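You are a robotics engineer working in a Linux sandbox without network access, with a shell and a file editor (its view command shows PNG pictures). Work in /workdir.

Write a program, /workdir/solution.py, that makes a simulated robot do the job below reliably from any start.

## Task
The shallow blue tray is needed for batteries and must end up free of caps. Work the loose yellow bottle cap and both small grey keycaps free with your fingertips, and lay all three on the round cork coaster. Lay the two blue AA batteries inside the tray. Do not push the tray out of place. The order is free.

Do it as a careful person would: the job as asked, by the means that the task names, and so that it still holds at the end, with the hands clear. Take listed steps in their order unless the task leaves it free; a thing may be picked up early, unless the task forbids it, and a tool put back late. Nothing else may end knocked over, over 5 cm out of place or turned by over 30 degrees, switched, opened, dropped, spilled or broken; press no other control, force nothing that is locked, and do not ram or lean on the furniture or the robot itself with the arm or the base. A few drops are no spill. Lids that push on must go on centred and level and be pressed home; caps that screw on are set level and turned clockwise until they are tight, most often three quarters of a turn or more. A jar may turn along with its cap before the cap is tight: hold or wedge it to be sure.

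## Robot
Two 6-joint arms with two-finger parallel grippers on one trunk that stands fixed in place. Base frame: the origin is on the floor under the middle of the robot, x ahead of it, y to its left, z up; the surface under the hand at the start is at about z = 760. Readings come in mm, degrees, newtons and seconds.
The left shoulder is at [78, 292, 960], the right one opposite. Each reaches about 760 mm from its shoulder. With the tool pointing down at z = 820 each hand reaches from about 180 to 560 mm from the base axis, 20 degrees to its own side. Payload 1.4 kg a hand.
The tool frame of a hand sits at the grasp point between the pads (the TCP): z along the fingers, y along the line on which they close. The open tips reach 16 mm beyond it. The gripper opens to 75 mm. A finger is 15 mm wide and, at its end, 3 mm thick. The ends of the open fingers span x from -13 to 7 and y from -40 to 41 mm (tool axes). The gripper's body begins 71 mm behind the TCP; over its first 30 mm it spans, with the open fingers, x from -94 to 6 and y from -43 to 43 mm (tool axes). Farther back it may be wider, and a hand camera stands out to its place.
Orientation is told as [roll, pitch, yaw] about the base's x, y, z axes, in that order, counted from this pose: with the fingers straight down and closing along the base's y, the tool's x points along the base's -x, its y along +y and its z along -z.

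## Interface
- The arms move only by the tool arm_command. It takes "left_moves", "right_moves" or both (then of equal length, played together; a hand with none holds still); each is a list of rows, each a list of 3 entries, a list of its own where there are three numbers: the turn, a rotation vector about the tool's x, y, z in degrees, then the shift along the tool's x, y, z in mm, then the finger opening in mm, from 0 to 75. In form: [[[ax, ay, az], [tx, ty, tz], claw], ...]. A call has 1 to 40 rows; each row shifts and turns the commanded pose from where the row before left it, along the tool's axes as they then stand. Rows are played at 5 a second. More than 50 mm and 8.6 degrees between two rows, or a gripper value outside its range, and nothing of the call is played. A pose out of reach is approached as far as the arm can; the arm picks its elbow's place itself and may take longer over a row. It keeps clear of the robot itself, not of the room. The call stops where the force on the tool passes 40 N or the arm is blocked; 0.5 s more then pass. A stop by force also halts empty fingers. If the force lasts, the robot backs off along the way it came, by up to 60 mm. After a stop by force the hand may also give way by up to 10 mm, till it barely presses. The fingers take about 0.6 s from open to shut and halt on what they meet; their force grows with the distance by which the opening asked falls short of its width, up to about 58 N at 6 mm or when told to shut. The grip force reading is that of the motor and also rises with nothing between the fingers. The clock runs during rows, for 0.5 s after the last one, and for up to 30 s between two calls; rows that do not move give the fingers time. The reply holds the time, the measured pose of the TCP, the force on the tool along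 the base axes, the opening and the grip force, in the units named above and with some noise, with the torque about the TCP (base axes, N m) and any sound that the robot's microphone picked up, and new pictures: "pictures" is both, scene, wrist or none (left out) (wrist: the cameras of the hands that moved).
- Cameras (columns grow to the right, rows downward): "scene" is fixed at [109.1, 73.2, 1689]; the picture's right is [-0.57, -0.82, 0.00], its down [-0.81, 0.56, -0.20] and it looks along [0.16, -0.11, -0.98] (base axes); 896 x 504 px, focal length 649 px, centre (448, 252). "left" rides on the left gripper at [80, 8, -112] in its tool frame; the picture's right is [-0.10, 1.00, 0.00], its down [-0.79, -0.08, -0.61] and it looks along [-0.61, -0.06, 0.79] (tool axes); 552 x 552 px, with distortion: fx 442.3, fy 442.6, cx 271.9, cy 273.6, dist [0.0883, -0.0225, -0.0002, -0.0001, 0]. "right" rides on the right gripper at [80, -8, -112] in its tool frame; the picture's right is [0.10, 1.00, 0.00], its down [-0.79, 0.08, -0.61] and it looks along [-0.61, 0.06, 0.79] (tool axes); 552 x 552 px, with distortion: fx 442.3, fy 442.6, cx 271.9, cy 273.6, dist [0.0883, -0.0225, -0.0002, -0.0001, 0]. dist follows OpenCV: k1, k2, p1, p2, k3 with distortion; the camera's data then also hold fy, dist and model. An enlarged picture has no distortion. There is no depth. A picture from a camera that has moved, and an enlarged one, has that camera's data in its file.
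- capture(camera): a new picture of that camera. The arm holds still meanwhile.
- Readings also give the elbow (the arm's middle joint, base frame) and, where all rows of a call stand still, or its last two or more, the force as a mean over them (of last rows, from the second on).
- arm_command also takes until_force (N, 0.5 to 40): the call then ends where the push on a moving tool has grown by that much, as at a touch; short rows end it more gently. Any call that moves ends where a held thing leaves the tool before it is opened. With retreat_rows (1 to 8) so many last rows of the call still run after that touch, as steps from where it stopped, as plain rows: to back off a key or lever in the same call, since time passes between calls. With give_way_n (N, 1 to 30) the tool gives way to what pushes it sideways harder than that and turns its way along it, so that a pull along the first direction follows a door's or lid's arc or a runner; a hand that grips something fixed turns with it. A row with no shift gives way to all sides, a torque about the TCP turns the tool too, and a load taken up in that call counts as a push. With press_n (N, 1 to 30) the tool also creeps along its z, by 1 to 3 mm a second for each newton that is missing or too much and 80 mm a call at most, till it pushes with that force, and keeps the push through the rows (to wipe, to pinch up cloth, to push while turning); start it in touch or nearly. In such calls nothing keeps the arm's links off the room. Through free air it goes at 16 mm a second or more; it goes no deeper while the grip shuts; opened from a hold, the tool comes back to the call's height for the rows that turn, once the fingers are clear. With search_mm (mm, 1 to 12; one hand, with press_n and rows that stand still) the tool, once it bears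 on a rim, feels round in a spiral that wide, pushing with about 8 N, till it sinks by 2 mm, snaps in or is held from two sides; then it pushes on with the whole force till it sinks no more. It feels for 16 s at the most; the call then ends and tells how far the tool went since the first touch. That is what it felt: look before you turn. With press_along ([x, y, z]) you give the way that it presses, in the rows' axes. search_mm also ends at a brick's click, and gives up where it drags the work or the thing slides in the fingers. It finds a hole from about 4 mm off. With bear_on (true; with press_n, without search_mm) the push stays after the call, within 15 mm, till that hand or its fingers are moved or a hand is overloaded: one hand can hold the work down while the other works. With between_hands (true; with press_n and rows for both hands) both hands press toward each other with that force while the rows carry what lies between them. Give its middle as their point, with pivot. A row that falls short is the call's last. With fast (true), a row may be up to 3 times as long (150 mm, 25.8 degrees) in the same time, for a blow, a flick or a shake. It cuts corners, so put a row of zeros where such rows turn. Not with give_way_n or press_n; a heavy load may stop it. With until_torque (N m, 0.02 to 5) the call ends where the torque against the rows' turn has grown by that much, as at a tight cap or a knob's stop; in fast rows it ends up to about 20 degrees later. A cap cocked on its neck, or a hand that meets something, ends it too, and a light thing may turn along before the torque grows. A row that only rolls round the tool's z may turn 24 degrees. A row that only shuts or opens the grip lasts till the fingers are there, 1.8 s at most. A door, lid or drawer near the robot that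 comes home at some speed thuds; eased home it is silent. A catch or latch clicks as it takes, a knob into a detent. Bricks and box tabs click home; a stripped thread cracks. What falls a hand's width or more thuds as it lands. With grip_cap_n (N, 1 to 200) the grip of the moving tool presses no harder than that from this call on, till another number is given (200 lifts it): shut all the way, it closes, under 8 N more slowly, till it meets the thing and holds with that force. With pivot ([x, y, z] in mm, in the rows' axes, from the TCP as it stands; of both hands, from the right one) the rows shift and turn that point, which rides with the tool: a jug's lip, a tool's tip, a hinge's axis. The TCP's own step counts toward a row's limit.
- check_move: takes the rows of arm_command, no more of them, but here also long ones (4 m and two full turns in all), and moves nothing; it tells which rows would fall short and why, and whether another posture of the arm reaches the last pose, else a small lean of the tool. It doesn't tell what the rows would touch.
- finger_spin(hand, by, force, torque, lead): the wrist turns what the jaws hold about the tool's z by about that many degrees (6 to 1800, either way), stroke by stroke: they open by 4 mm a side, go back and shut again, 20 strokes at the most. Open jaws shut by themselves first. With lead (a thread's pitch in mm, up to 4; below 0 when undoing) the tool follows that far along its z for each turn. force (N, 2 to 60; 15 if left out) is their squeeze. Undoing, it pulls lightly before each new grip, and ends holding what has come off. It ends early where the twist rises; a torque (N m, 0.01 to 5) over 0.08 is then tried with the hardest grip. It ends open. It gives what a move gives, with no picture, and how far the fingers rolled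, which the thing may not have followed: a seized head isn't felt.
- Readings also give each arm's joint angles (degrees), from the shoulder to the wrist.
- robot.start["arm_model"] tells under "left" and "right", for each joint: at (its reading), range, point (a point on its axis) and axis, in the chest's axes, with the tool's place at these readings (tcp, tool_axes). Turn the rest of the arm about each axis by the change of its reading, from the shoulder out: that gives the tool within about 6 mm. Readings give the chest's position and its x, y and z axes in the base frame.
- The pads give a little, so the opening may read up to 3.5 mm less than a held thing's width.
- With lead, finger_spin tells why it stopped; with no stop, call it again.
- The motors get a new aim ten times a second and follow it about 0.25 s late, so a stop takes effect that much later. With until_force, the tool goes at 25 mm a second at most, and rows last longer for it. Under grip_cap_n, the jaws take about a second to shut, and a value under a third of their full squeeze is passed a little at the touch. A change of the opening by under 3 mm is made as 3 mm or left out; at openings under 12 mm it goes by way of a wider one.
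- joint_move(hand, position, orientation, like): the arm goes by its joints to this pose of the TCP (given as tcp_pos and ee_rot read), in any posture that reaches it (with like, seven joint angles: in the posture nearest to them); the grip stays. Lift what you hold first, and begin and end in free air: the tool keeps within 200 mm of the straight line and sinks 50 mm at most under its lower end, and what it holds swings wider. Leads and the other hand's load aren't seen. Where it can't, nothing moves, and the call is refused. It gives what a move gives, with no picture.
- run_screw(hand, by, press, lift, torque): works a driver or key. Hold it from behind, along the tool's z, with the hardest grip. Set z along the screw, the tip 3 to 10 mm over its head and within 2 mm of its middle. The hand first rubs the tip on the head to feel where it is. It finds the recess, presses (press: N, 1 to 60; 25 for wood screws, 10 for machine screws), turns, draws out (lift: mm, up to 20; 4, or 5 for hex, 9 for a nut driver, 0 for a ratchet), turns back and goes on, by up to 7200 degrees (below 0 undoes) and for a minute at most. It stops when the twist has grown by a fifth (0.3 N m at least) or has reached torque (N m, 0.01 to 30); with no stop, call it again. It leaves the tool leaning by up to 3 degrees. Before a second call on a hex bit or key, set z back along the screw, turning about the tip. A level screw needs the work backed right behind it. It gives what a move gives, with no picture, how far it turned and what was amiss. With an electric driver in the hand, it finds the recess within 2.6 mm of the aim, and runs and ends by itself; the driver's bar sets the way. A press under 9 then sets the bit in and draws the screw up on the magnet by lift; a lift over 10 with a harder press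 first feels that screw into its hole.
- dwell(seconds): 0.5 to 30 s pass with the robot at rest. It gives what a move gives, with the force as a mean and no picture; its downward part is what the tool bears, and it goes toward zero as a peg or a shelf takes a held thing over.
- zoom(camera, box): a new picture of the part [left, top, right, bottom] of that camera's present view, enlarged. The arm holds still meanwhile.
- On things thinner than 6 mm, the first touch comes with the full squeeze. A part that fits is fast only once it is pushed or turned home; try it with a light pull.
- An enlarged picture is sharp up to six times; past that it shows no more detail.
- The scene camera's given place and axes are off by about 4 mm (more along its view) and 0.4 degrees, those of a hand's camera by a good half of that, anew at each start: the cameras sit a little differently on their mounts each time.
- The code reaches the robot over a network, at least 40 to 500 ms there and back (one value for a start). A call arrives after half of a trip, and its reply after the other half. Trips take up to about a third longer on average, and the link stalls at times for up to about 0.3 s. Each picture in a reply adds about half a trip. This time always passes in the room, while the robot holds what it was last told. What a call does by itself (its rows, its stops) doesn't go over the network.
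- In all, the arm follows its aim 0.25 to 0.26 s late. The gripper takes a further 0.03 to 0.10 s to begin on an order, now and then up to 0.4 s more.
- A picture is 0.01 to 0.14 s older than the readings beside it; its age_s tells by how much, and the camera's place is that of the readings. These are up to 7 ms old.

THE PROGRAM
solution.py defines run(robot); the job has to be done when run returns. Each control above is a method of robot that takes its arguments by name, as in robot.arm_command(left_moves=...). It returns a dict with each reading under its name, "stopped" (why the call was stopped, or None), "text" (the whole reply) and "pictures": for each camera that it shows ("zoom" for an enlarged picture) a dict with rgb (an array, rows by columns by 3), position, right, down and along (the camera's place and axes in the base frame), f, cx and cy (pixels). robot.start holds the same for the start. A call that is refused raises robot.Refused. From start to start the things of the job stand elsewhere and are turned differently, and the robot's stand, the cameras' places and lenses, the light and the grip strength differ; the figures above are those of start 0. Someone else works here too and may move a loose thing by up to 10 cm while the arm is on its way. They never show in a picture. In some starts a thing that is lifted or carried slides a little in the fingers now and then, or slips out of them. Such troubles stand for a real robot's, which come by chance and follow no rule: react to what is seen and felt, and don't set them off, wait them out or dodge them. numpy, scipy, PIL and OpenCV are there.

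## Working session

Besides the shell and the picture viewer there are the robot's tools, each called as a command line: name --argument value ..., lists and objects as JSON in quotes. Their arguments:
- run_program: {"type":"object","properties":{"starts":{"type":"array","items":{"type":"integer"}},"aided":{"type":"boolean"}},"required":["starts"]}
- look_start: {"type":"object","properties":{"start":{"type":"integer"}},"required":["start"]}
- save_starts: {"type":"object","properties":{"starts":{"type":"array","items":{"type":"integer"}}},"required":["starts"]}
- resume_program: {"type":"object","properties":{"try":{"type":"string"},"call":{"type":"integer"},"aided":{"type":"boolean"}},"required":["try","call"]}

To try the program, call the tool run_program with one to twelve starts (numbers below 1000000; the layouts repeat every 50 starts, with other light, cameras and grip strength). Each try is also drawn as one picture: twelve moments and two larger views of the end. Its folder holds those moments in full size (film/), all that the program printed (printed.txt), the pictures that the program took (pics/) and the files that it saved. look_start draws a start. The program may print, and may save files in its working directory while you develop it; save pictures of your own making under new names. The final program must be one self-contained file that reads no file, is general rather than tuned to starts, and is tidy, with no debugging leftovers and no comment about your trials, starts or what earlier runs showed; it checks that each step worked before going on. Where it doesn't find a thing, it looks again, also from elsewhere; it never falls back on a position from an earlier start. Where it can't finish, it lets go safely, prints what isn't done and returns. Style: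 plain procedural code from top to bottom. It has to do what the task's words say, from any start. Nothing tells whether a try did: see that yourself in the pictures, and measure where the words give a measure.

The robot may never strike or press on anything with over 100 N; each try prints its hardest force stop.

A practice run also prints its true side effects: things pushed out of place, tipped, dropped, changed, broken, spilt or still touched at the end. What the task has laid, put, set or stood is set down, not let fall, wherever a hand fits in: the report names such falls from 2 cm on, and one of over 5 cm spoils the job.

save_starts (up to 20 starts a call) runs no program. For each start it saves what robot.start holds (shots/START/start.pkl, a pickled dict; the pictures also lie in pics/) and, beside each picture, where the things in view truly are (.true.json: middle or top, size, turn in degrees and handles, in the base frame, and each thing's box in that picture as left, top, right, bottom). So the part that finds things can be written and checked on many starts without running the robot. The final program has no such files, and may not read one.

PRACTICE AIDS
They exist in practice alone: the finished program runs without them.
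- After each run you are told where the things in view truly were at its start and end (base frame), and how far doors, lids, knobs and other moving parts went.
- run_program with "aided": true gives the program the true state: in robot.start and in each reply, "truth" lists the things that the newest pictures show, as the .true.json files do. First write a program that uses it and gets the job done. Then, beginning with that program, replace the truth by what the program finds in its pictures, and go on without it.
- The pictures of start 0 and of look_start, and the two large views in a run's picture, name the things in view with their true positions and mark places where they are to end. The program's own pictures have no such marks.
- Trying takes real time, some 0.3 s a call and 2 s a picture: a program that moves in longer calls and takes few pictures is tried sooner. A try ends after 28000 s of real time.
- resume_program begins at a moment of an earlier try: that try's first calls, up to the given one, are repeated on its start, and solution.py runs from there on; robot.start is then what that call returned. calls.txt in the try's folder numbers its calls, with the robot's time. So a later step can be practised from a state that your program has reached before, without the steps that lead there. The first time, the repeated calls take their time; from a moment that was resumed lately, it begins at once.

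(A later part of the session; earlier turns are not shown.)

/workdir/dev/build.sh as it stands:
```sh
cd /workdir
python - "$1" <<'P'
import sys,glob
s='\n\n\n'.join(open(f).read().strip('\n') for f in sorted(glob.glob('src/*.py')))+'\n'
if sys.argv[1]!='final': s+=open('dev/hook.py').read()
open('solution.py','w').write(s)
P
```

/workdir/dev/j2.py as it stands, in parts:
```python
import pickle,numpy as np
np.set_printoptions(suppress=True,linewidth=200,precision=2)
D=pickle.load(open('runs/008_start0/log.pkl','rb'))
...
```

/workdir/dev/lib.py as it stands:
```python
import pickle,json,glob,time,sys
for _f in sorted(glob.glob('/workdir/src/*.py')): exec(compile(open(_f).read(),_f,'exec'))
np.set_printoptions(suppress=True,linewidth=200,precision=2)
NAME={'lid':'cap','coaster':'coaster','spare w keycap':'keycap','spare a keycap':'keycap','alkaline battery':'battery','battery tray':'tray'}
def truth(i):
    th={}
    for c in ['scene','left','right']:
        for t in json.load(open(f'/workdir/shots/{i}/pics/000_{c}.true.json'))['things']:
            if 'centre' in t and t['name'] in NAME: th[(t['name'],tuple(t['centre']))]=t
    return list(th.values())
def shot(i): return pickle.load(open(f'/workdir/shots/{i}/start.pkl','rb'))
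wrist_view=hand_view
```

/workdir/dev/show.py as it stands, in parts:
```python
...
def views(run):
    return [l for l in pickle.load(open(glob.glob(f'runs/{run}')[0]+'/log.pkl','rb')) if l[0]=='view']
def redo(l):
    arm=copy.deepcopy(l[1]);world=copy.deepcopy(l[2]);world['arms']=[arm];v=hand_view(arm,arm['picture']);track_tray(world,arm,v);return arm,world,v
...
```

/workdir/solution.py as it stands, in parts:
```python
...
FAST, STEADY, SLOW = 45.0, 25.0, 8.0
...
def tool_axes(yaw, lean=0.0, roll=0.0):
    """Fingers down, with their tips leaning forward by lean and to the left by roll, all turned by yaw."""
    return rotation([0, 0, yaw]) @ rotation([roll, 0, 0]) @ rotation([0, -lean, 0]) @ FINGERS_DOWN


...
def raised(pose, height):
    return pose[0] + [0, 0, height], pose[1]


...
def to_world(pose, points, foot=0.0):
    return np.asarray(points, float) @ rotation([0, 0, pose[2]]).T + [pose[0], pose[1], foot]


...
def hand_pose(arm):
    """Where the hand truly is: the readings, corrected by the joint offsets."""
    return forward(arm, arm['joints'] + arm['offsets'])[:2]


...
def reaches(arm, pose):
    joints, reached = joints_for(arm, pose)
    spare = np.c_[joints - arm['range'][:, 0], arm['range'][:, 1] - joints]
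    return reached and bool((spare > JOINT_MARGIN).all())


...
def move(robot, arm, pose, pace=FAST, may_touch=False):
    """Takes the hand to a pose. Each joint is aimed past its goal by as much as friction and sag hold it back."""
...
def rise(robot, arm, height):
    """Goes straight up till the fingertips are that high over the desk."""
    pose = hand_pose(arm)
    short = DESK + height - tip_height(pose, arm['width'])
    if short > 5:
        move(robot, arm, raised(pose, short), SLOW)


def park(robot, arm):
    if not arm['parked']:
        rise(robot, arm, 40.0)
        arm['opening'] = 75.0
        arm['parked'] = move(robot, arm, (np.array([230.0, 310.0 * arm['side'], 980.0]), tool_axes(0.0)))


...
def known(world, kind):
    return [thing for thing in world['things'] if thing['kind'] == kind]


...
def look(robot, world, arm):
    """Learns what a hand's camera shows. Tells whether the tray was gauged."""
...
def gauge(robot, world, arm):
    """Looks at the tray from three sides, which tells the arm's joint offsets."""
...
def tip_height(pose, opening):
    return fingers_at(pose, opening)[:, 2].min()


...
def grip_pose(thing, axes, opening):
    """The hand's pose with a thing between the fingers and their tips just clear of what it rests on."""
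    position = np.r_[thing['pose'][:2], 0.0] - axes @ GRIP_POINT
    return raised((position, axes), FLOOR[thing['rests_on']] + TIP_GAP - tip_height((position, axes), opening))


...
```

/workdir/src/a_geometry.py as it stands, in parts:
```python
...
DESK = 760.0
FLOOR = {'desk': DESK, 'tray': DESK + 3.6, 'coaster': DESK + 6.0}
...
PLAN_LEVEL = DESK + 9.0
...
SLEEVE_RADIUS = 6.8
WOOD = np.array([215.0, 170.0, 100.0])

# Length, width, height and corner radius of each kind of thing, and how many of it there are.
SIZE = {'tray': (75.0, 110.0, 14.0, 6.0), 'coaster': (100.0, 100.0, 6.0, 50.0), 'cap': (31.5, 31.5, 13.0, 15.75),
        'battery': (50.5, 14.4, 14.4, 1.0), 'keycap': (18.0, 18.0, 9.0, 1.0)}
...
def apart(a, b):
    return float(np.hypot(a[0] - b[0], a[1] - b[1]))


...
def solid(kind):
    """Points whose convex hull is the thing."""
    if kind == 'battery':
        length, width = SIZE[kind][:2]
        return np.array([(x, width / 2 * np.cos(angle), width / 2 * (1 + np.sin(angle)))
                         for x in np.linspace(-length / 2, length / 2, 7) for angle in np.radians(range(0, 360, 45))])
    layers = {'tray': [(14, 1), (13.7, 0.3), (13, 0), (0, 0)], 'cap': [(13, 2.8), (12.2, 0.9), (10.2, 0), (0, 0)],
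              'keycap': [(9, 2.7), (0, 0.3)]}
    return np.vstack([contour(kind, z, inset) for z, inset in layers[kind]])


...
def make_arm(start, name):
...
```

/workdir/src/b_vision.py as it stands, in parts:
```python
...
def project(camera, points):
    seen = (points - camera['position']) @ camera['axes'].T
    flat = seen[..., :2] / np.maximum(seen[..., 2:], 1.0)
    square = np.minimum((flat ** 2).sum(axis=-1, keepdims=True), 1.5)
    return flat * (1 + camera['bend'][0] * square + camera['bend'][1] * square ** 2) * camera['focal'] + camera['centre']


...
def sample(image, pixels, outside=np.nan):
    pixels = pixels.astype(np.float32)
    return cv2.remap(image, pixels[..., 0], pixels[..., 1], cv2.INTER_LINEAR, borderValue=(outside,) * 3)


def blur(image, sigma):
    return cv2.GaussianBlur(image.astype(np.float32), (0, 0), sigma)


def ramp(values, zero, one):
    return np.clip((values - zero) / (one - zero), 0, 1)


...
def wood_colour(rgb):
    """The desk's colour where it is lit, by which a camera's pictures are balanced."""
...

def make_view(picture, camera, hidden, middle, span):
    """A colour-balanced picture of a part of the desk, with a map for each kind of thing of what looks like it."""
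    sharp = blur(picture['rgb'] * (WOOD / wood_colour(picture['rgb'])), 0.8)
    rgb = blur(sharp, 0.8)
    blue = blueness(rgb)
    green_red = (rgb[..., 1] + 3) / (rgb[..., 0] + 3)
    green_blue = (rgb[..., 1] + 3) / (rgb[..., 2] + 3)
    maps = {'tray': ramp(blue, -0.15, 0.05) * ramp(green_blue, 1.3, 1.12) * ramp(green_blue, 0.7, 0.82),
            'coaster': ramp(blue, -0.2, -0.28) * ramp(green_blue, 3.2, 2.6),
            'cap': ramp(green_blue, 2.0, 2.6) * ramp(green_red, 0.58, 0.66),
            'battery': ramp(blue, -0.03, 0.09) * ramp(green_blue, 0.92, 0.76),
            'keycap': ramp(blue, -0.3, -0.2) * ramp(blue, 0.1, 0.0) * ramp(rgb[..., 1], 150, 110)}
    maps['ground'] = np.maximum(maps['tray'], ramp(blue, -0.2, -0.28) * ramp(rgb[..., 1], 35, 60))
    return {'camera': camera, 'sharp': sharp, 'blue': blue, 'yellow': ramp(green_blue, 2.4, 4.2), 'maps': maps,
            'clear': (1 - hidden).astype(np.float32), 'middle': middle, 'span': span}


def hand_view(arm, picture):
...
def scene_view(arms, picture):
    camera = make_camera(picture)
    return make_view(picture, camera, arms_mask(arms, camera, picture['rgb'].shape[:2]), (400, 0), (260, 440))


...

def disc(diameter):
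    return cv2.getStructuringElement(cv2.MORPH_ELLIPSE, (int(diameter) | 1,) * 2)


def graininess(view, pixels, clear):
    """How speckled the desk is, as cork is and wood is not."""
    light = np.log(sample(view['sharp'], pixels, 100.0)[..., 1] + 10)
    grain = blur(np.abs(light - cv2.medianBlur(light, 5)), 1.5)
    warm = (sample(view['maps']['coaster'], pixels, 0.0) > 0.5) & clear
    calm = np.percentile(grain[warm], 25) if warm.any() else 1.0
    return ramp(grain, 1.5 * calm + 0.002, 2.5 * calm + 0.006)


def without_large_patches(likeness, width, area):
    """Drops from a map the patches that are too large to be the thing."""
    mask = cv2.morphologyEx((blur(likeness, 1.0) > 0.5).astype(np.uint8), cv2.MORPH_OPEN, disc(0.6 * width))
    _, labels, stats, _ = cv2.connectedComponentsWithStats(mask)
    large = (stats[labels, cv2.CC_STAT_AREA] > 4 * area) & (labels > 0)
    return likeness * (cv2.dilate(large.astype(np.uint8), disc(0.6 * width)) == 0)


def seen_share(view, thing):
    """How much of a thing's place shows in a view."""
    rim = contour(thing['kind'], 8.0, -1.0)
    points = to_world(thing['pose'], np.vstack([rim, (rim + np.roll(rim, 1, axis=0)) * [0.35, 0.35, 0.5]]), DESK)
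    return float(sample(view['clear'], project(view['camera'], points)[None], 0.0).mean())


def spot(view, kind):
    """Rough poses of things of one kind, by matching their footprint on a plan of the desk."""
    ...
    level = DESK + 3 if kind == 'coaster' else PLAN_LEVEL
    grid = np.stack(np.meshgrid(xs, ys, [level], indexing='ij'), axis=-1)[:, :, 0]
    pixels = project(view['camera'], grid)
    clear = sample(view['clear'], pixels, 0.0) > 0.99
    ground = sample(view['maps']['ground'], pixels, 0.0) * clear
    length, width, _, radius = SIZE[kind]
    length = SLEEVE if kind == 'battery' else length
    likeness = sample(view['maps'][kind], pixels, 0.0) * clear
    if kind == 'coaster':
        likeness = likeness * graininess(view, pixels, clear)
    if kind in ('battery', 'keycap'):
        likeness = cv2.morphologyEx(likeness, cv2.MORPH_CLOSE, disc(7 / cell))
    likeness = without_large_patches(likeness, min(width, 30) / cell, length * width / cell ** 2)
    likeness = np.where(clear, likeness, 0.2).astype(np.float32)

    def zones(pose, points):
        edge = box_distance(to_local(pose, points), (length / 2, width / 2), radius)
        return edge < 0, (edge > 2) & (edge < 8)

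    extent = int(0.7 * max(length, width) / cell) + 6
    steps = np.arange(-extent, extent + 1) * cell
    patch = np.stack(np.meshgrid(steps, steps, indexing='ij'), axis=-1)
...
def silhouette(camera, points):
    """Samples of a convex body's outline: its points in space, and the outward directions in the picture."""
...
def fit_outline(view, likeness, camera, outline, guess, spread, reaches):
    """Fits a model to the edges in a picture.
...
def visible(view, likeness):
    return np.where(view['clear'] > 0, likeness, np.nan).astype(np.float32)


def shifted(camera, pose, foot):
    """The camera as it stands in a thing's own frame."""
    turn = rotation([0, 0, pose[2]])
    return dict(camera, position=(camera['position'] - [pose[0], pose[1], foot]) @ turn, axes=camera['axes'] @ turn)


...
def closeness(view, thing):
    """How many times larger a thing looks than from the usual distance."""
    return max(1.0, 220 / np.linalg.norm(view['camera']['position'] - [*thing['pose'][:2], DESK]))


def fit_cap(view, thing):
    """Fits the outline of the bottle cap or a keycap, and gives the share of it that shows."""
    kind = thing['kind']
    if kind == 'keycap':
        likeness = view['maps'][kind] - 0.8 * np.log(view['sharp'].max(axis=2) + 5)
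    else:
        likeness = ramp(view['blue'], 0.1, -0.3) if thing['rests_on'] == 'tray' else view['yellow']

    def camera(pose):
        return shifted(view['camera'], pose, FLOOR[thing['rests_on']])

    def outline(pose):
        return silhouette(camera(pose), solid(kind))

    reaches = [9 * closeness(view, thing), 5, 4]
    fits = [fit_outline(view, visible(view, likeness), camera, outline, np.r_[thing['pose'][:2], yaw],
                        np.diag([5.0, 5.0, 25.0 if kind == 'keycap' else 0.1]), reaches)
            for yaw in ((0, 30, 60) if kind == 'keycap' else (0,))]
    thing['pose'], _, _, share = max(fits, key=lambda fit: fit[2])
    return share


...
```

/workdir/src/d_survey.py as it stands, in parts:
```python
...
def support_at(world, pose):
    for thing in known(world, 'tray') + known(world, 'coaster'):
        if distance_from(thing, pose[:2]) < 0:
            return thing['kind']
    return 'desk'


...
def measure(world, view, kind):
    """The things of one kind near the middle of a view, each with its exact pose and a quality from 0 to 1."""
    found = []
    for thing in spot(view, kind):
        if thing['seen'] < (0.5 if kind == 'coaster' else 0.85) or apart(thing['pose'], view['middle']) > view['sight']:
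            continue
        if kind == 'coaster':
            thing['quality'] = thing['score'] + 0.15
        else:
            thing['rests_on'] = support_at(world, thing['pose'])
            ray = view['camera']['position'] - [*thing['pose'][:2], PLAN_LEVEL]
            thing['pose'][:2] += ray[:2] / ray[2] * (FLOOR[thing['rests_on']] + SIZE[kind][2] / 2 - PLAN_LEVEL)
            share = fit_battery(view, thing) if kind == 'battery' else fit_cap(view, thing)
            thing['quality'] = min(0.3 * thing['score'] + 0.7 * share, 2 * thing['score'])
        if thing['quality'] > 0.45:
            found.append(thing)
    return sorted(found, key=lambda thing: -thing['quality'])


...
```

```bash
cd /workdir && awk '/> take cap/,/V15/' runs/009_start0/dev.txt | cut -c1-120 | head -48
```

```text
> take cap left yaw -90 lean 12 open 43.5 merit 5.6
  24 t50 move r [ 230. -310.  980.] err [-2.  -0.2  0.4] F [0.3, 0.6, 0.9] w 75.0
  25 t54 move l [449.9 -16.8 837.5] err [3.8 0.8 0.1] F [-6.5, 6.4, -0.9] w 44.1
 V9 l G tra[449,5,1]* cap[450,-20,0]* key[464,33,1] key[434,33,2] coa[371,214,0] bat[289,-124,-41] bat[407,-209,-49]
  27 t57 move l [449.7 -19.5 820. ] err [-0.8  1.4 -2.9] F [-1.9, 1.5, 0.7] w 44.1
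  28 t58 move l [449.7 -19.5 802.5] err [0.3 0.2 1.1] F [-5.8, 5.3, 1.6] w 44.1
 V10 l G tra[448,5,1]* cap[449,-20,0]* key[463,33,1] key[433,33,1]* coa[371,214,0] bat[289,-124,-41] bat[407,-209,-49]
  30 t61 move l [449.1 -19.5 799.5] err [-0.3  0.2 -0.7] F [1.8, -1.2, 0.4] w 44.1
  31 t62 move l [449.1 -19.5 795.5] err [ 0.1 -0.   0.9] F [-3.5, 2.3, 1.7] w 44.1
  32 t63 move l [449.1 -19.5 789.5] err [ 0.2 -0.2  0.9] F [-0.8, 0.5, 2.0] w 44.1
  33 t64 move l [449.1 -19.5 785.5] err [ 1.1 -1.3 -0.7] F [-5.1, 4.5, 0.3] w 44.1
  34 t65 move l [449.1 -19.5 782.5] err [ 1.1 -1.3  0.2] F [4.4, -3.3, -0.3] w 44.1
  fingers 0.0 -> 31.1 11.6 shift [-1.5  1.5 -0.3] tips 5.5
  36 t71 move l [448.7 -19.2 808.5] err [ 0.2  0.1 -0.6] F [1.2, -0.8, -2.4] w 31.1
< take True
> lay
  37 t74 move l [381.8 194.8 811.4] err [ 2.1 -1.1  2. ] F [4.2, -2.1, -1.3] w 31.1
 V11 l - tra[448,5,1] key[463,33,1] key[433,33,1] coa[372,216,0]* bat[289,-124,-41] bat[407,-209,-49]
  39 t77 move l [382.4 196.3 802.4] err [-0.4 -0.2 -0.4] F [-0.5, -0.7, 1.6] w 31.1
  40 t78 move l [382.4 196.3 798.4] err [-0.3 -0.3  0.3] F [0.6, -0.2, 2.3] w 31.1
  41 t79 move l [382.4 196.3 792.4] err [-0.5 -0.1  0.4] F [0.1, -0.1, 2.0] w 31.1
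  42 t80 move l [382.4 196.3 788.4] err [-0.1 -0.4 -0.1] F [0.0, 0.4, 1.6] w 31.1
  43 t81 move l [382.4 196.3 785.4] err [ 0.6 -0.3  0.1] F [0.6, -0.5, 1.6] w 31.1
  fingers 38.5 -> 38.0 0.1 shift [-0.2 -0.1  0.3] tips 8.9
  45 t85 move l [382.8 196.  811.9] err [ 1.1 -0.3  0.7] F [-0.6, 0.4, -3.1] w 38.0
< lay True
> inspect cap
  46 t87 move l [385.9 195.2 901. ] err [-2.9  0.5 -1.4] F [-4.7, 1.7, -1.6] w 75.0
 V12 l - tra[448,5,1] key[463,33,1] key[433,33,1] coa[375,216,0]* bat[289,-124,-41] bat[407,-209,-49] cap[380,196,0]*
< inspect None
> take keycap left yaw 1 lean 12 open 28.0 merit 4.1
  48 t90 move l [462.4  32.9 837.5] err [ 3.  -2.1  2.2] F [-8.0, 5.6, -0.1] w 28.3
 V13 l G tra[455,5,1]* key[469,33,1]* key[439,33,1]* coa[375,216,0] bat[289,-124,-41] bat[407,-209,-49] cap[380,196,0]
  50 t93 move l [468.1  33.5 820. ] err [ 0.2 -0.7  0.5] F [0.5, -1.9, 1.4] w 28.3
  51 t95 move l [468.1  33.5 802.5] err [-2.2  0.5 -1.8] F [-2.7, 0.4, 1.5] w 28.3
 V14 l G tra[456,7,2]* key[470,35,1]* key[440,35,1]* coa[375,216,0] bat[289,-124,-41] bat[407,-209,-49] cap[380,196,0]
  53 t97 move l [469.2  35.3 799.5] err [ 0.5 -0.9 -0.5] F [0.3, -0.7, 1.6] w 28.3
  54 t98 move l [469.2  35.3 795.5] err [0.1 0.3 0.7] F [-0.7, 0.1, 1.9] w 28.3
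  55 t99 move l [469.2  35.3 789.5] err [ 0.1  0.5 -0.4] F [-0.5, -0.3, 1.3] w 28.3
  56 t100 move l [469.2  35.3 785.5] err [-0.5 -0.  -0.4] F [0.3, -0.4, 1.4] w 28.3
  57 t101 move l [469.2  35.3 782.5] err [-2.1  0.7 -0.7] F [-4.6, 3.1, 0.9] w 28.3
  fingers 0.0 -> 16.6 13.8 shift [-0.5  0.7  0.4] tips 5.3
  59 t106 move l [466.6  36.7 808.2] err [-1.7  1.7 -3.5] F [3.7, -3.3, -1.3] w 16.6
< take True
> lay
  60 t109 move l [383.5 236.9 811.2] err [-2.   1.3 -1.5] F [2.5, -0.7, -1.4] w 15.8
 V15 l - tra[456,7,2] key[440,35,1] coa[363,219,0]* bat[289,-124,-41] bat[407,-209,-49] cap[383,196,0]*
```

```bash
cd /workdir && grep -v ' move ' runs/009_start1/dev.txt | grep -v '^ V' | grep -v '^< \(let\|insp\)' | cut -c1-150 | uniq -c | head -90
```

```text
      1 > leads tray
      1 < leads [[441.0, 42.0]]
      1 > leads battery
      1 < leads [[374.0, -58.0]]
      1 > take cap left yaw -90 lean 5 open 43.5 merit 5.8
      1 < take False
      1 > let_go
      1 > take cap left yaw -90 lean 5 open 43.5 merit 5.8
      1   fingers 0.0 -> 31.1 11.9 shift [0.1 0.2 1.1] tips 7.1
      1 < take True
      1 > lay
      1   fingers 38.5 -> 38.1 0.0 shift [ 0.3 -0.2  0.2] tips 10.8
      1 < lay True
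      1 > inspect cap
      1 > take keycap left yaw -0 lean 5 open 28.0 merit 4.8
      1   fingers 0.0 -> 16.6 15.2 shift [ 0.5 -0.5  0.4] tips 4.8
      1 < take True
      1 > lay
      1   fingers 25.0 -> 24.7 0.0 shift [ 0.  -0.   0.3] tips 9.0
      1 < lay True
      1 > inspect keycap
      1 > take keycap left yaw 1 lean 12 open 28.0 merit 3.7
      1   fingers 0.0 -> 16.2 13.1 shift [ 1.8 -0.5  0.4] tips 6.3
      1 < take True
      1 > lay
      1   fingers 25.0 -> 25.1 0.0 shift [-0.   0.2 -0.2] tips 9.6
      1 < lay True
      1 > inspect cap
      1 > inspect keycap
      1 > take keycap left yaw 60 lean 33 open 30.0 merit 5.0
      1 < take False
      1 > let_go
      2 > inspect keycap
      1 > take keycap left yaw 59 lean 40 open 30.0 merit 4.8
      1 < take False
      1 > let_go
      2 > inspect keycap
      1 > take keycap left yaw 60 lean 40 open 30.0 merit 4.8
      1 < take False
      1 > let_go
      2 > inspect keycap
      1 > take keycap left yaw 59 lean 40 open 30.0 merit 4.8
      1 < take False
      1 > let_go
      2 > inspect keycap
      1 > take keycap left yaw 59 lean 40 open 30.0 merit 4.8
      1 < take False
      1 > let_go
      2 > inspect keycap
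      1 > take keycap left yaw -31 lean 19 open 30.0 merit 5.4
      1 < take False
      1 > let_go
      1 > inspect cap
      1 > take keycap left yaw 59 lean 12 open 30.0 merit 5.6
      1   fingers 0.0 -> 16.6 10.4 shift [ 0.7  0.2 -0.2] tips 7.5
      1 < take True
      1 > lay
      1   fingers 25.0 -> 24.6 0.0 shift [ 0.1 -0.1  0.1] tips 9.0
      1 < lay True
      1 > inspect keycap
      1 > take keycap left yaw 62 lean 12 open 30.0 merit 5.6
      1   fingers 0.0 -> 16.4 8.6 shift [ 0.  -1.   0.5] tips 8.5
      1 < take True
      1 > lay
      1   fingers 25.0 -> 25.4 0.0 shift [ 0.9 -0.6 -0.3] tips 9.0
      1 < lay True
      1 > inspect keycap
      1 > take keycap left yaw 61 lean 12 open 30.0 merit 5.6
      1   fingers 0.0 -> 16.2 15.1 shift [ 0.2 -0.1  0.2] tips 8.1
      1 < take True
      1 > lay
      1   fingers 25.0 -> 25.4 0.1 shift [ 0.2 -0.2  0.4] tips 9.1
      1 < lay True
      1 > inspect keycap
      1 > leads keycap
      1 < leads [[376.0, -215.0], [336.0, 125.0], [552.0, -440.0], [559.0, 132.0]]
      1 > take keycap right yaw 27 lean 19 open 30.0 merit 5.4
      1 < take False
      1 > let_go
      1 > inspect cap
      1 > inspect keycap
      1 > take keycap right yaw -64 lean 19 open 30.0 merit 5.4
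      1    !! stopped in row 8 (right hand): the force on the tool passed its limit at 40 N (the readings are from after the stop); the commanded pose is now 
      1 < take False
      1 > let_go
      1 > inspect keycap
      1    !! stopped in row 3 (right hand): the force on the tool passed its limit at 40 N (the readings are from after the stop); the commanded pose is now 
      1 > take keycap right yaw 27 lean 26 open 30.0 merit 5.2
      1 < take False
      1 > let_go
```

```bash
cd /workdir && ln -sfn 009_start0 runs/9a && ln -sfn 009_start1 runs/9b && grep -n '!!' -B3 runs/9b/dev.txt | cut -c1-200 | head -14; python dev/show.py 9a:15 9a:17 9a:45 9b:20 9b:23 9b:26 | cut -c1-250
```

```text
347- V72 r - tra[431,54,-2] coa[303,139,0] bat[368,-38,-87] bat[368,-193,-84] key[329,140,-32] key[572,-496,26]* cap[289,129,0]
348-< inspect None
349-> take keycap right yaw -64 lean 19 open 30.0 merit 5.4
350:   !! stopped in row 8 (right hand): the force on the tool passed its limit at 40 N (the readings are from after the stop); the commanded pose is now the measured one t position: [-0.1, -0.0, 960.
--
354-> let_go
355-< let_go None
356-> inspect keycap
357:   !! stopped in row 3 (right hand): the force on the tool passed its limit at 40 N (the readings are from after the stop); the commanded pose is now the measured one .0] | chest position: [0.0, -
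--
377-< inspect None
378-> take keycap right yaw -60 lean 19 open 30.0 merit 5.4
379-  258 t501 move r [ 572.5 -491.9  834.1] err [ 7.5 -3.2 12. ] F [-11.3, 2.2, 0.3] w 30.6
380:   !! stopped in row 1 (right hand): the force on the tool passed its limit at 40 N (the readings are from after the stop); the commanded pose is now the measured one .0] | chest position: [0.0, -
9a:15 coa[363, 219, 0] q0.70 s0.55 a0.66 v0.77; cap[383, 196, 0] q0.76 s0.75 a0.90 v1.00
9a:17 coa[373, 218, 0] q0.58 s0.43 a0.96 v1.00; cap[383, 197, 0] q0.87 s0.93 a1.00 v1.00; key[372, 242, -16] q0.82 s0.68 a1.00 v1.00
9a:45 coa[372, 239, 0] q0.60 s0.45 a0.77 v0.96; cap[390, 197, 0] q0.87 s0.71 a0.94 v1.00; key[378, 244, -15] q0.93 s0.77 a1.00 v1.00; key[347, 225, 44] q0.91 s0.69 a1.00 v1.00
9b:20 bat[484, 94, -88] q0.53 s0.26 a0.95 v1.00; key[469, 81, -1] q0.92 s0.72 a1.00 v1.00; key[592, 86, 21] q0.57 s0.56 a0.29 v0.97
9b:23 coa[318, 156, 0] q0.59 s0.44 a0.83 v0.80; cap[310, 122, 0] q0.88 s0.73 a0.67 v1.00
9b:26 coa[330, 129, 0] q0.50 s0.35 a0.95 v1.00; cap[310, 122, 0] q0.90 s0.86 a1.00 v1.00; key[349, 134, 57] q0.92 s0.73 a1.00 v1.00; key[310, 178, 59] q0.87 s0.74 a0.99 v1.00
```

View /workdir/dev/v.png

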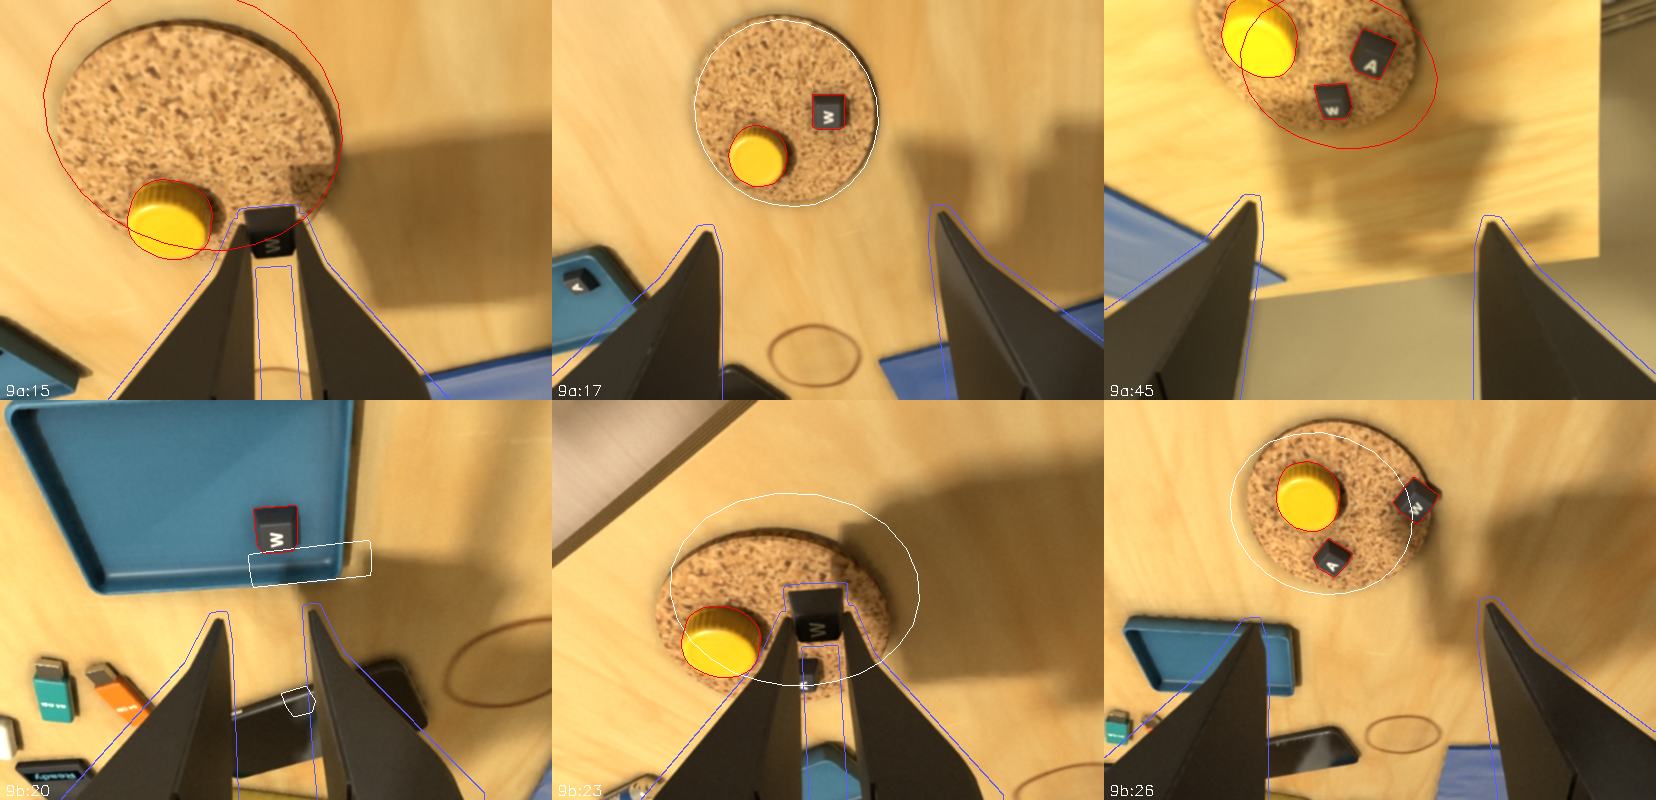

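```bash
cd /workdir && cat > dev/c3.py <<'E'
exec(open('dev/show.py').read().split("if __name__")[0])
ims=[]
for run,k in (('9a',15),('9a',45),('9b',23),('9b',26)):
    arm,world,v=redo(views(run)[k]);rgb=v['sharp']
    L=np.log(rgb+5)
    # chroma that shadows leave alone
    a=L[...,0]-L[...,1];b=L[...,1]-L[...,2]
    c=blur(a-0.3*b,1.5)
    grain=blur(np.abs(L[...,1]-cv2.medianBlur(L[...,1],5)),2.5)
    g2=blur(np.abs(blur(L[...,1],.8)-blur(L[...,1],2.5)),3)
    row=[np.clip(rgb,0,255)]+[np.dstack([m*255]*3) for m in (ramp(c,0.0,0.3),ramp(g2,0,0.05))]
    ims.append(np.hstack([cv2.resize(r[:330,:460],None,fx=.85,fy=.85) for r in row]))
cv2.imwrite('dev/v.png',np.vstack(ims)[...,::-1].astype(np.uint8))
E
python dev/c3.py
```

```text
(no output)
```

View /workdir/dev/v.png

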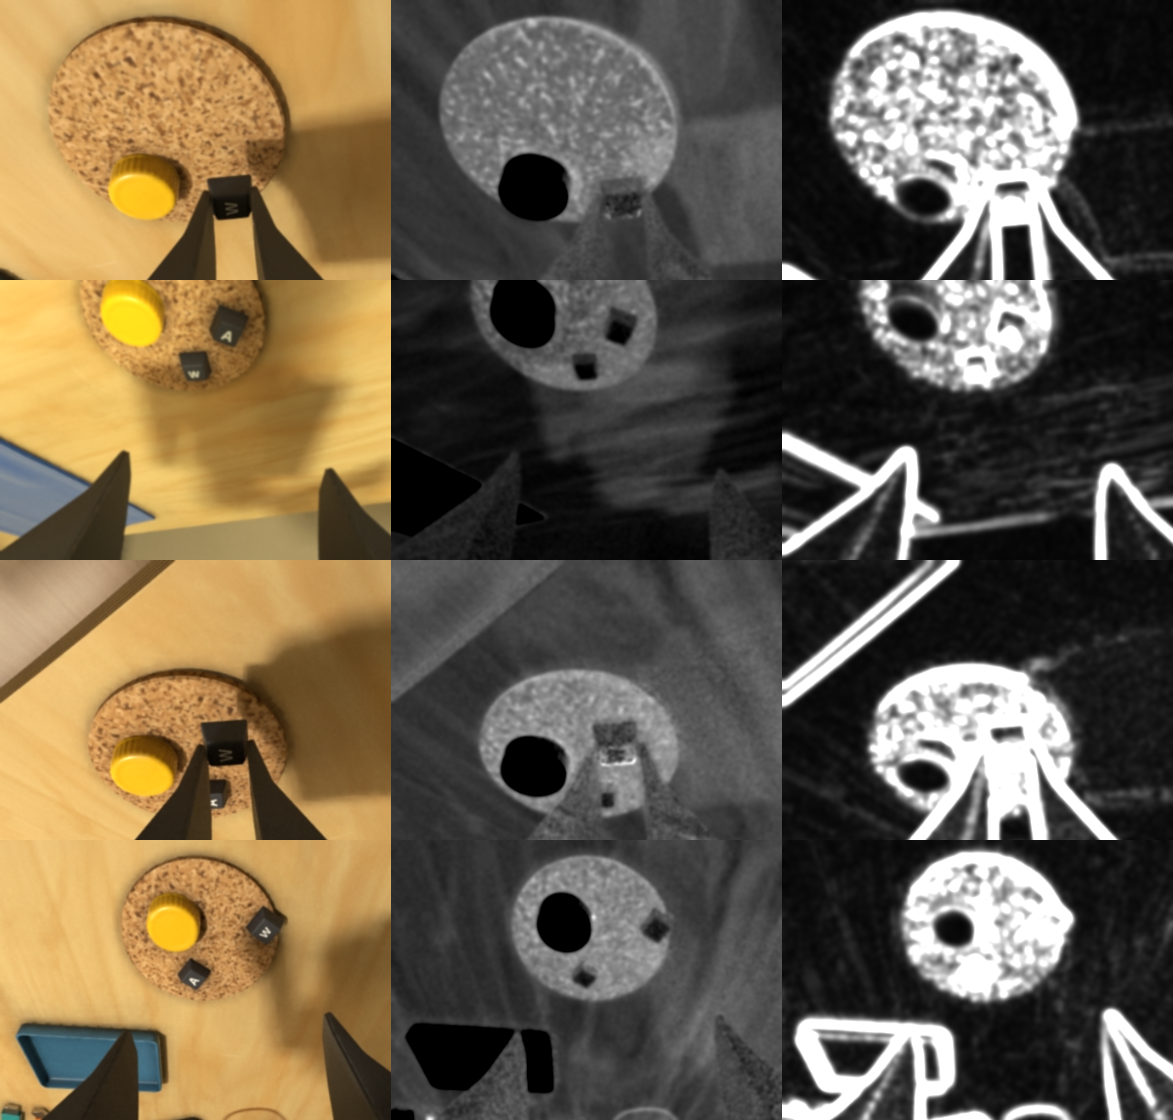

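```bash
cd /workdir && cat > dev/c4.py <<'E'
exec(open('dev/show.py').read().split("if __name__")[0])
A=[];B=[];rng=np.random.default_rng(0)
def add(v,cam,c,others):
    L=np.log(blur(v['sharp'],1.5)+5)
    for r0,r1,dst in((0,36,A),(66,110,B)):
        r=np.sqrt(rng.uniform(r0**2,r1**2,600));a=rng.uniform(0,7,600);P=np.c_[c[0]+r*np.cos(a),c[1]+r*np.sin(a),np.full(600,765.)]
        px=project(cam,P)[None];ok=(sample(v['clear'],px,0.)[0]>.99)&(sample(v['maps']['coaster'],px,0.)[0]>.9)
        X=sample(L,px)[0][ok]
        if len(X)>100: dst.append(X)
for run in('007*','9a','9b'):
    for l in views(run)[::2]:
        T=[t for t in l[3] or [] if t['name']=='coaster' and 'centre' in t]
        if T: v=hand_view(l[1],l[1]['picture']);add(v,v['camera'],T[0]['centre'],[])
for i in range(40):
    s=shot(i);T=[t for t in truth(i) if t['name']=='coaster'][0];arm=make_arm(s,'left');v=hand_view(arm,s['pictures']['left']);add(v,v['camera'],T['centre'],[])
    v=scene_view([make_arm(s,n) for n in('left','right')],s['pictures']['scene']);add(v,v['camera'],T['centre'],[])
print(len(A),len(B));a=np.vstack(A);b=np.vstack(B)
b=b[np.abs(b[:,0]-b[:,1]-np.median(b[:,0]-b[:,1]))<.15]
w=np.linalg.solve(np.cov(a.T)*.3+np.cov(b.T),a.mean(0)-b.mean(0));w/=w[0];print(w)
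w0=np.log(WOOD+5)
for w in (w,np.array([1,-1.3,.3]),np.array([1,-1.45,.45])):
    print(w,'cork',np.percentile((a-w0)@w,[2,10,50,90]).round(3),'wood',np.percentile((b-w0)@w,[10,50,90,98]).round(3))
E
python dev/c4.py
```

```text
119 132
[nan nan nan]
[nan nan nan] cork [nan nan nan nan] wood [nan nan nan nan]
[ 1.  -1.3  0.3] cork [nan nan nan nan] wood [-0.02  0.    0.04  0.06]
[ 1.   -1.45  0.45] cork [nan nan nan nan] wood [-0.02  0.    0.02  0.04]
```

```bash
cd /workdir && sed -i 's/X=sample(L,px)\[0\]\[ok\]/X=sample(L,px)[0][ok];X=X[np.isfinite(X).all(1)]/; s/precision=2/precision=3/' dev/c4.py && sed -i '2i np.set_printoptions(precision=3)' dev/c4.py && python dev/c4.py
```

```text
119 132
[ 1.    -1.37   0.402]
[ 1.    -1.37   0.402] cork [0.004 0.056 0.077 0.093] wood [-0.016 -0.001  0.017  0.031]
[ 1.  -1.3  0.3] cork [0.017 0.064 0.089 0.115] wood [-0.016  0.004  0.04   0.057]
[ 1.   -1.45  0.45] cork [0.01  0.064 0.086 0.104] wood [-0.016  0.001  0.024  0.04 ]
```

```bash
cd /workdir && python - <<'E'
p='src/b_vision.py';s=open(p).read()
old=s[s.index("def graininess"):s.index("def without_large_patches")]
s=s.replace(old,"")
s=s.replace("""    if kind == 'coaster':
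        likeness = likeness * graininess(view, pixels, clear)
""","""    if kind == 'coaster':
        clear &= sample(view['laden'], pixels, 0.0) < 0.5
""")
s=s.replace("""    maps = {'tray':""","""    red = np.log((rgb + 5) / (WOOD + 5)) @ CORK_TINT
    maps = {'tray':""")
s=s.replace("'coaster': ramp(blue, -0.2, -0.28) * ramp(green_blue, 3.2, 2.6),","'coaster': ramp(blue, -0.2, -0.28) * ramp(red, 0.03, 0.055) * ramp(red, 0.25, 0.18),")
s=s.replace("""    return {'camera': camera, 'sharp': sharp, 'blue': blue, 'yellow': ramp(green_blue, 2.4, 4.2), 'maps': maps,
            'clear'""","""    yellow = ramp(green_blue, 2.4, 4.2)
    laden = cv2.dilate(np.maximum(yellow, maps['keycap']), disc(5))
    return {'camera': camera, 'sharp': sharp, 'blue': blue, 'red': red, 'yellow': yellow, 'laden': laden, 'maps': maps,
            'clear'""")
s=s.replace("""def disc(diameter):
    return cv2.getStructuringElement(cv2.MORPH_ELLIPSE, (int(diameter) | 1,) * 2)


""","")
s=s.replace("""def ramp(""","""def disc(diameter):
    return cv2.getStructuringElement(cv2.MORPH_ELLIPSE, (int(diameter) | 1,) * 2)


def ramp(""")
s=s.replace("likeness = np.where(clear, likeness, 0.2)","likeness = np.where(clear, likeness, 0.45 if kind == 'coaster' else 0.2)")
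s=s.replace("""def fit_cap(view, thing):""","""def fit_coaster(view, thing):
    \"\"\"Fits the coaster's rim, and gives the share of it that shows.\"\"\"
    def camera(place):
        return shifted(view['camera'], np.r_[place, 0.0], DESK)

    def outline(place):
        return silhouette(camera(place), solid('coaster'))

    likeness = visible(view, np.where(view['laden'] < 0.5, ramp(blur(view['red'], 1.0), -0.01, 0.1), np.nan))
    place, _, hits, share = fit_outline(view, likeness, camera, outline, thing['pose'][:2], 8.0 * np.eye(2),
                                        closeness(view, thing) * np.array([18, 9, 7]))
    thing['pose'] = np.r_[place, 0.0]
    return share * (hits > 30)


def fit_cap(view, thing):""")
open(p,'w').write(s)
p='src/a_geometry.py';s=open(p).read()
s=s.replace("WOOD = np.array([215.0, 170.0, 100.0])\n","WOOD = np.array([215.0, 170.0, 100.0])\nCORK_TINT = np.array([1.0, -1.37, 0.4])\n")
s=s.replace("""              'keycap': [(9, 2.7), (0, 0.3)]}""","""              'keycap': [(9, 2.7), (0, 0.3)], 'coaster': [(6, 0), (0, 0)]}""")
open(p,'w').write(s)
p='src/d_survey.py';s=open(p).read()
old=s[s.index("        if kind == 'coaster':\n            thing['quality']"):s.index("        if thing['quality'] > 0.45")]
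new="""        if kind != 'coaster':
            thing['rests_on'] = support_at(world, thing['pose'])
            ray = view['camera']['position'] - [*thing['pose'][:2], PLAN_LEVEL]
            thing['pose'][:2] += ray[:2] / ray[2] * (FLOOR[thing['rests_on']] + SIZE[kind][2] / 2 - PLAN_LEVEL)
        share = {'coaster': fit_coaster, 'battery': fit_battery}.get(kind, fit_cap)(view, thing)
        thing['quality'] = min(0.3 * thing['score'] + 0.7 * share, 2 * thing['score'] - 0.1)
"""
s=s.replace(old,new)
open(p,'w').write(s)
E
sed -i "s/def make_view(picture, camera, hidden, middle, span):/&/" src/b_vision.py
python - <<'E'
import re
p='/workdir/src/b_vision.py';s=open(p).read()
s=s.replace("red = np.log((rgb + 5) / (WOOD + 5)) @ CORK_TINT","red = (np.log((rgb + 5) / (WOOD + 5)) @ CORK_TINT).astype(np.float32)")
open(p,'w').write(s)
E
cat > dev/sl.py <<'E'
exec(open('dev/lib.py').read())
# rank of the true things among the scene camera's leads
for kind in sys.argv[1:]:
    out=[];fs=[]
    for i in range(40):
        s=shot(i);v=scene_view([make_arm(s,n) for n in('left','right')],s['pictures']['scene'])
        F=sorted([t for t in spot(v,kind) if t['score']>.25 and t['alone']>.5],key=lambda t:-t['score']*t['alone']);T=[t for t in truth(i) if NAME[t['name']]==kind]
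        for t in T:
            r=[k for k,f in enumerate(F) if apart(f['pose'],t['centre'])<25];sh=seen_share(v,{'kind':kind,'pose':np.r_[t['centre'][:2],t['yaw']]})
            out.append(f"{i}:{r[0]}/{F[r[0]]['score']:.2f}" if r else f'{i}:--(seen {sh:.1f})')
        fs+=[round(f['score'],2) for f in F if all(apart(f['pose'],t['centre'])>25 for t in T)]
    print(kind,*out,'\nfalse',sorted(fs)[::-1][:12])
E
export OMP_NUM_THREADS=1 OPENBLAS_NUM_THREADS=1; python dev/sl.py coaster; python dev/show.py 9a:15 9a:17 9a:45 9b:23 9b:26 9a:29 | cut -c1-200
```

```text
coaster 0:0/0.86 1:0/0.96 2:0/0.78 3:--(seen 0.7) 4:0/0.74 5:0/0.87 6:0/0.84 7:0/0.64 8:0/0.90 9:0/0.68 10:0/0.72 11:0/0.77 12:0/0.72 13:0/0.92 14:--(seen 0.3) 15:0/0.69 16:0/0.74 17:0/0.80 18:--(seen 0.9) 19:--(seen 0.3) 20:0/0.85 21:0/0.94 22:0/0.75 23:0/0.98 24:0/0.76 25:0/0.83 26:--(seen 0.0) 27:0/0.95 28:0/0.73 29:0/0.95 30:0/0.78 31:0/0.93 32:0/0.92 33:0/0.97 34:0/0.68 35:0/0.50 36:--(seen 0.2) 37:0/0.88 38:0/0.67 39:0/0.98 
false [0.38, 0.37, 0.34, 0.3]
9a:15 coa[372, 216, 0] q0.70 s0.81 a0.79 v0.82; cap[383, 196, 0] q0.76 s0.75 a0.90 v1.00
9a:17 coa[371, 217, 0] q0.89 s0.92 a0.94 v1.00; cap[383, 197, 0] q0.87 s0.93 a1.00 v1.00; key[372, 242, -16] q0.82 s0.68 a1.00 v1.00
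9a:45 cap[390, 197, 0] q0.87 s0.71 a0.94 v1.00; key[378, 244, -15] q0.93 s0.77 a1.00 v1.00; key[347, 225, 44] q0.91 s0.69 a1.00 v1.00
9b:23 coa[326, 138, 0] q0.77 s0.85 a0.77 v0.70; cap[310, 122, 0] q0.88 s0.73 a0.67 v1.00
9b:26 coa[326, 138, 0] q0.91 s0.98 a0.99 v1.00; cap[310, 122, 0] q0.90 s0.86 a1.00 v1.00; key[349, 134, 57] q0.92 s0.73 a1.00 v1.00; key[310, 178, 59] q0.87 s0.74 a0.99 v1.00
9a:29 coa[371, 216, 0] q0.75 s0.75 a0.82 v0.82
```

View /workdir/dev/v.png

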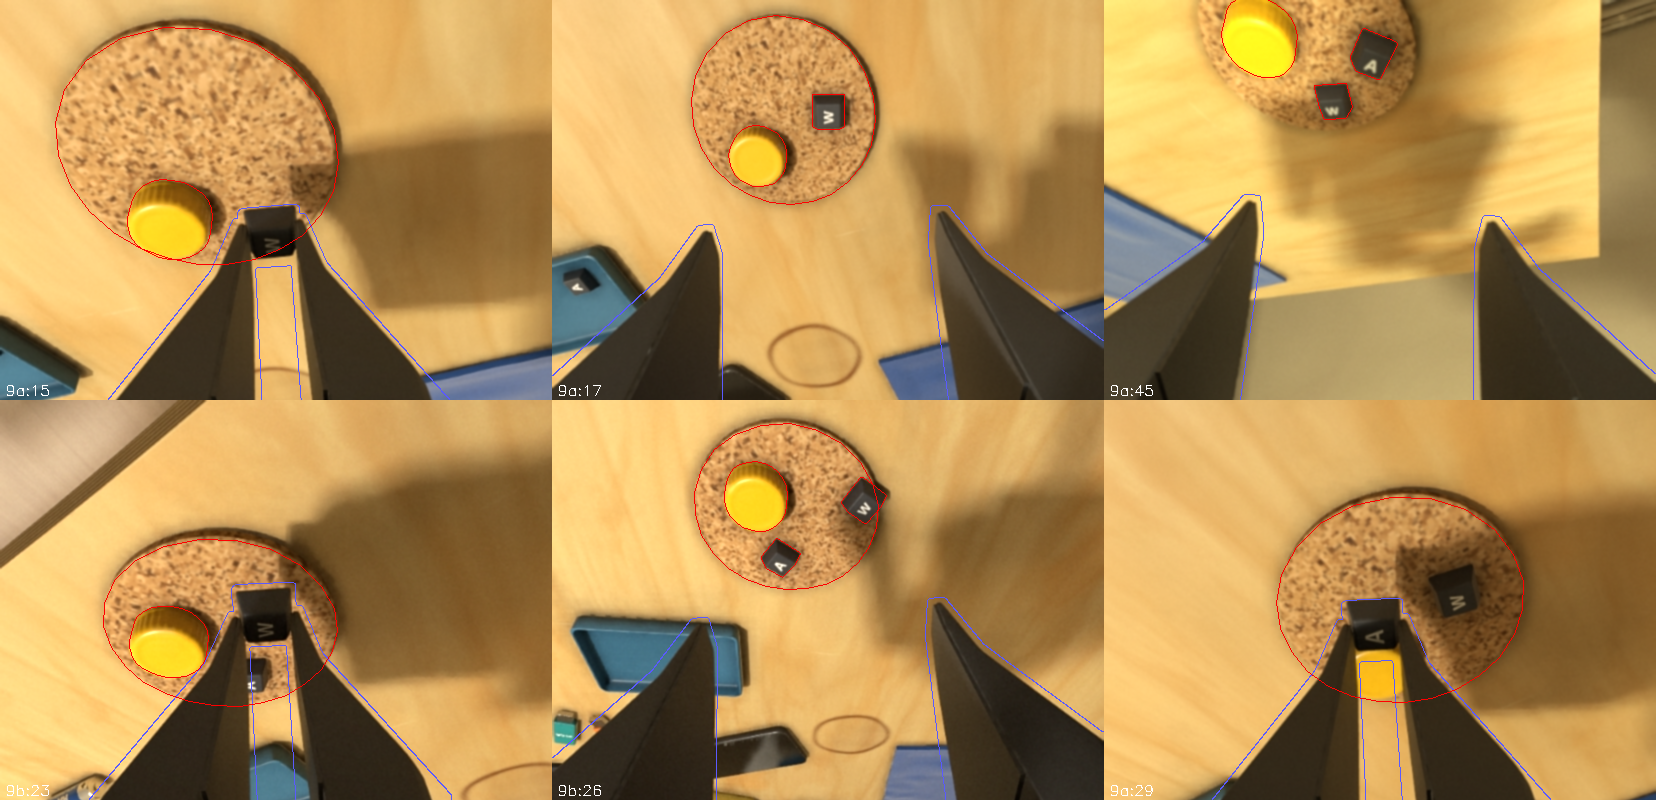

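```bash
cd /workdir && export OMP_NUM_THREADS=1 OPENBLAS_NUM_THREADS=1; sed -i 's/Pool(8)/Pool(2)/; s/f.{run\[5:8\]}\*:{k}./f"{run[5:]}:{k}"/g' dev/ev.py; python dev/ev.py 9a 9b; cat > dev/c5.py <<'E'
exec(open('dev/show.py').read().split("if __name__")[0])
arm,world,v=redo(views('9a')[45]);print(wood_colour(arm['picture']['rgb']),v['sight'],v['middle'])
for t in spot(v,'coaster'): print(t['pose'],t['score'],t['seen'],fit_coaster(v,t),t['pose'])
print(v['red'][100,200:230:3],v['red'][150,250],v['red'][100,400])
E
python dev/c5.py
```

```text
coaster True 68 med 0.90 9a:45 q0.00 s0.00 a0.0; 9a:46 q0.00 s0.00 a0.0; 9a:47 q0.00 s0.00 a0.0; 9a:49 q0.00 s0.00 a0.0; 9b:2 q0.00 s0.00 a0.0; 9b:69 q0.00 s0.00 a0.0;
coaster False 3 med 0.84 9b:69 q0.89 s0.82 a1.0; 9b:71 q0.84 s0.68 a1.0; 9b:70 q0.74 s0.48 a1.0;
battery True 23 med 0.55 9b:7 q0.00 s0.00 a0.0; 9b:9 q0.00 s0.00 a0.0; 9b:66 q0.00 s0.00 a0.0; 9b:99 q0.00 s0.00 a0.0; 9b:103 q0.00 s0.00 a0.0; 9b:105 q0.00 s0.00 a0.0;
battery False 27 med 0.49 9b:9 q0.88 s0.83 a1.0; 9b:99 q0.88 s0.77 a1.0; 9b:102 q0.88 s0.81 a1.0; 9b:100 q0.86 s0.77 a0.9; 9b:105 q0.83 s0.76 a1.0; 9b:112 q0.83 s0.75 a1.0;
cap True 66 med 0.84 9b:3 q0.00 s0.00 a0.0; 9b:7 q0.00 s0.00 a0.0; 9b:35 q0.00 s0.00 a0.0; 9b:38 q0.00 s0.00 a0.0; 9b:69 q0.00 s0.00 a0.0; 9b:70 q0.00 s0.00 a0.0;
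cap False 7 med 0.93 9b:3 q0.97 s0.94 a1.0; 9b:7 q0.97 s0.90 a0.9; 9b:2 q0.96 s0.92 a0.8; 9b:69 q0.93 s0.77 a1.0; 9b:71 q0.88 s0.64 a1.0; 9b:70 q0.85 s0.59 a1.0;
keycap True 134 med 0.83 9a:10 q0.00 s0.00 a0.0; 9a:25 q0.00 s0.00 a0.0; 9a:29 q0.00 s0.00 a0.0; 9a:30 q0.00 s0.00 a0.0; 9a:48 q0.00 s0.00 a0.0; 9a:48 q0.00 s0.00 a0.0;
keycap False 97 med 0.56 9b:7 q0.97 s0.91 a1.0; 9b:7 q0.96 s0.87 a0.7; 9b:3 q0.95 s0.84 a1.0; 9b:3 q0.94 s0.85 a1.0; 9b:70 q0.92 s0.72 a1.0; 9b:69 q0.92 s0.72 a1.0;
[180.03 136.91  86.64] 148.3485507284622 [362.66 260.63]
[ 0.05  0.04  0.03  0.04  0.02 -0.02 -0.06 -0.06 -0.06 -0.06] -0.040692173 -0.058140565
```

```bash
cd /workdir && bash dev/build.sh final && cat >> solution.py <<'E'

def run(robot):
    np.set_printoptions(suppress=True,linewidth=200,precision=1)
    world = {'arms': [make_arm(robot.start, name) for name in ('left', 'right')], 'things': [], 'refuted': [], 'last_place': {}}
    for a in world['arms']: park(robot,a)
    for arm in world['arms']:
        gauge(robot,world,arm);print(arm['name'],arm['offsets'],arm['mount'],known(world,'tray')[0]['pose'])
        for loc,yaw,lean,op in (((0,2),-90*arm['side'],12,30.),((18,4),0,12,14.)):
            def P():
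                t=known(world,'tray')[0]['pose'];return grip_pose({'pose':to_world(t,[*loc,0]),'rests_on':'tray'},tool_axes(t[2]+yaw,lean),op)
            if not reaches(arm,raised(P(),55)): continue
            arm['opening']=op;move(robot,arm,raised(P(),55));look(robot,world,arm);move(robot,arm,raised(P(),37),SLOW);move(robot,arm,raised(P(),20),SLOW);look(robot,world,arm);p=P()
            for h in(17,13,8): move(robot,arm,raised(p,h),SLOW)
            o=[]
            for h in(5,3,1.5,0,-1.5,-3,-4.5,-6,-8):
                move(robot,arm,raised(p,h),SLOW,may_touch=True);o.append(f"{tip_height(hand_pose(arm),arm['width'])-FLOOR['tray']:.1f}/{arm['lift_force']:.0f}")
            print(' yaw',yaw,*o);rise(robot,arm,50)
        park(robot,arm)
E
```

```text
(no output)
```

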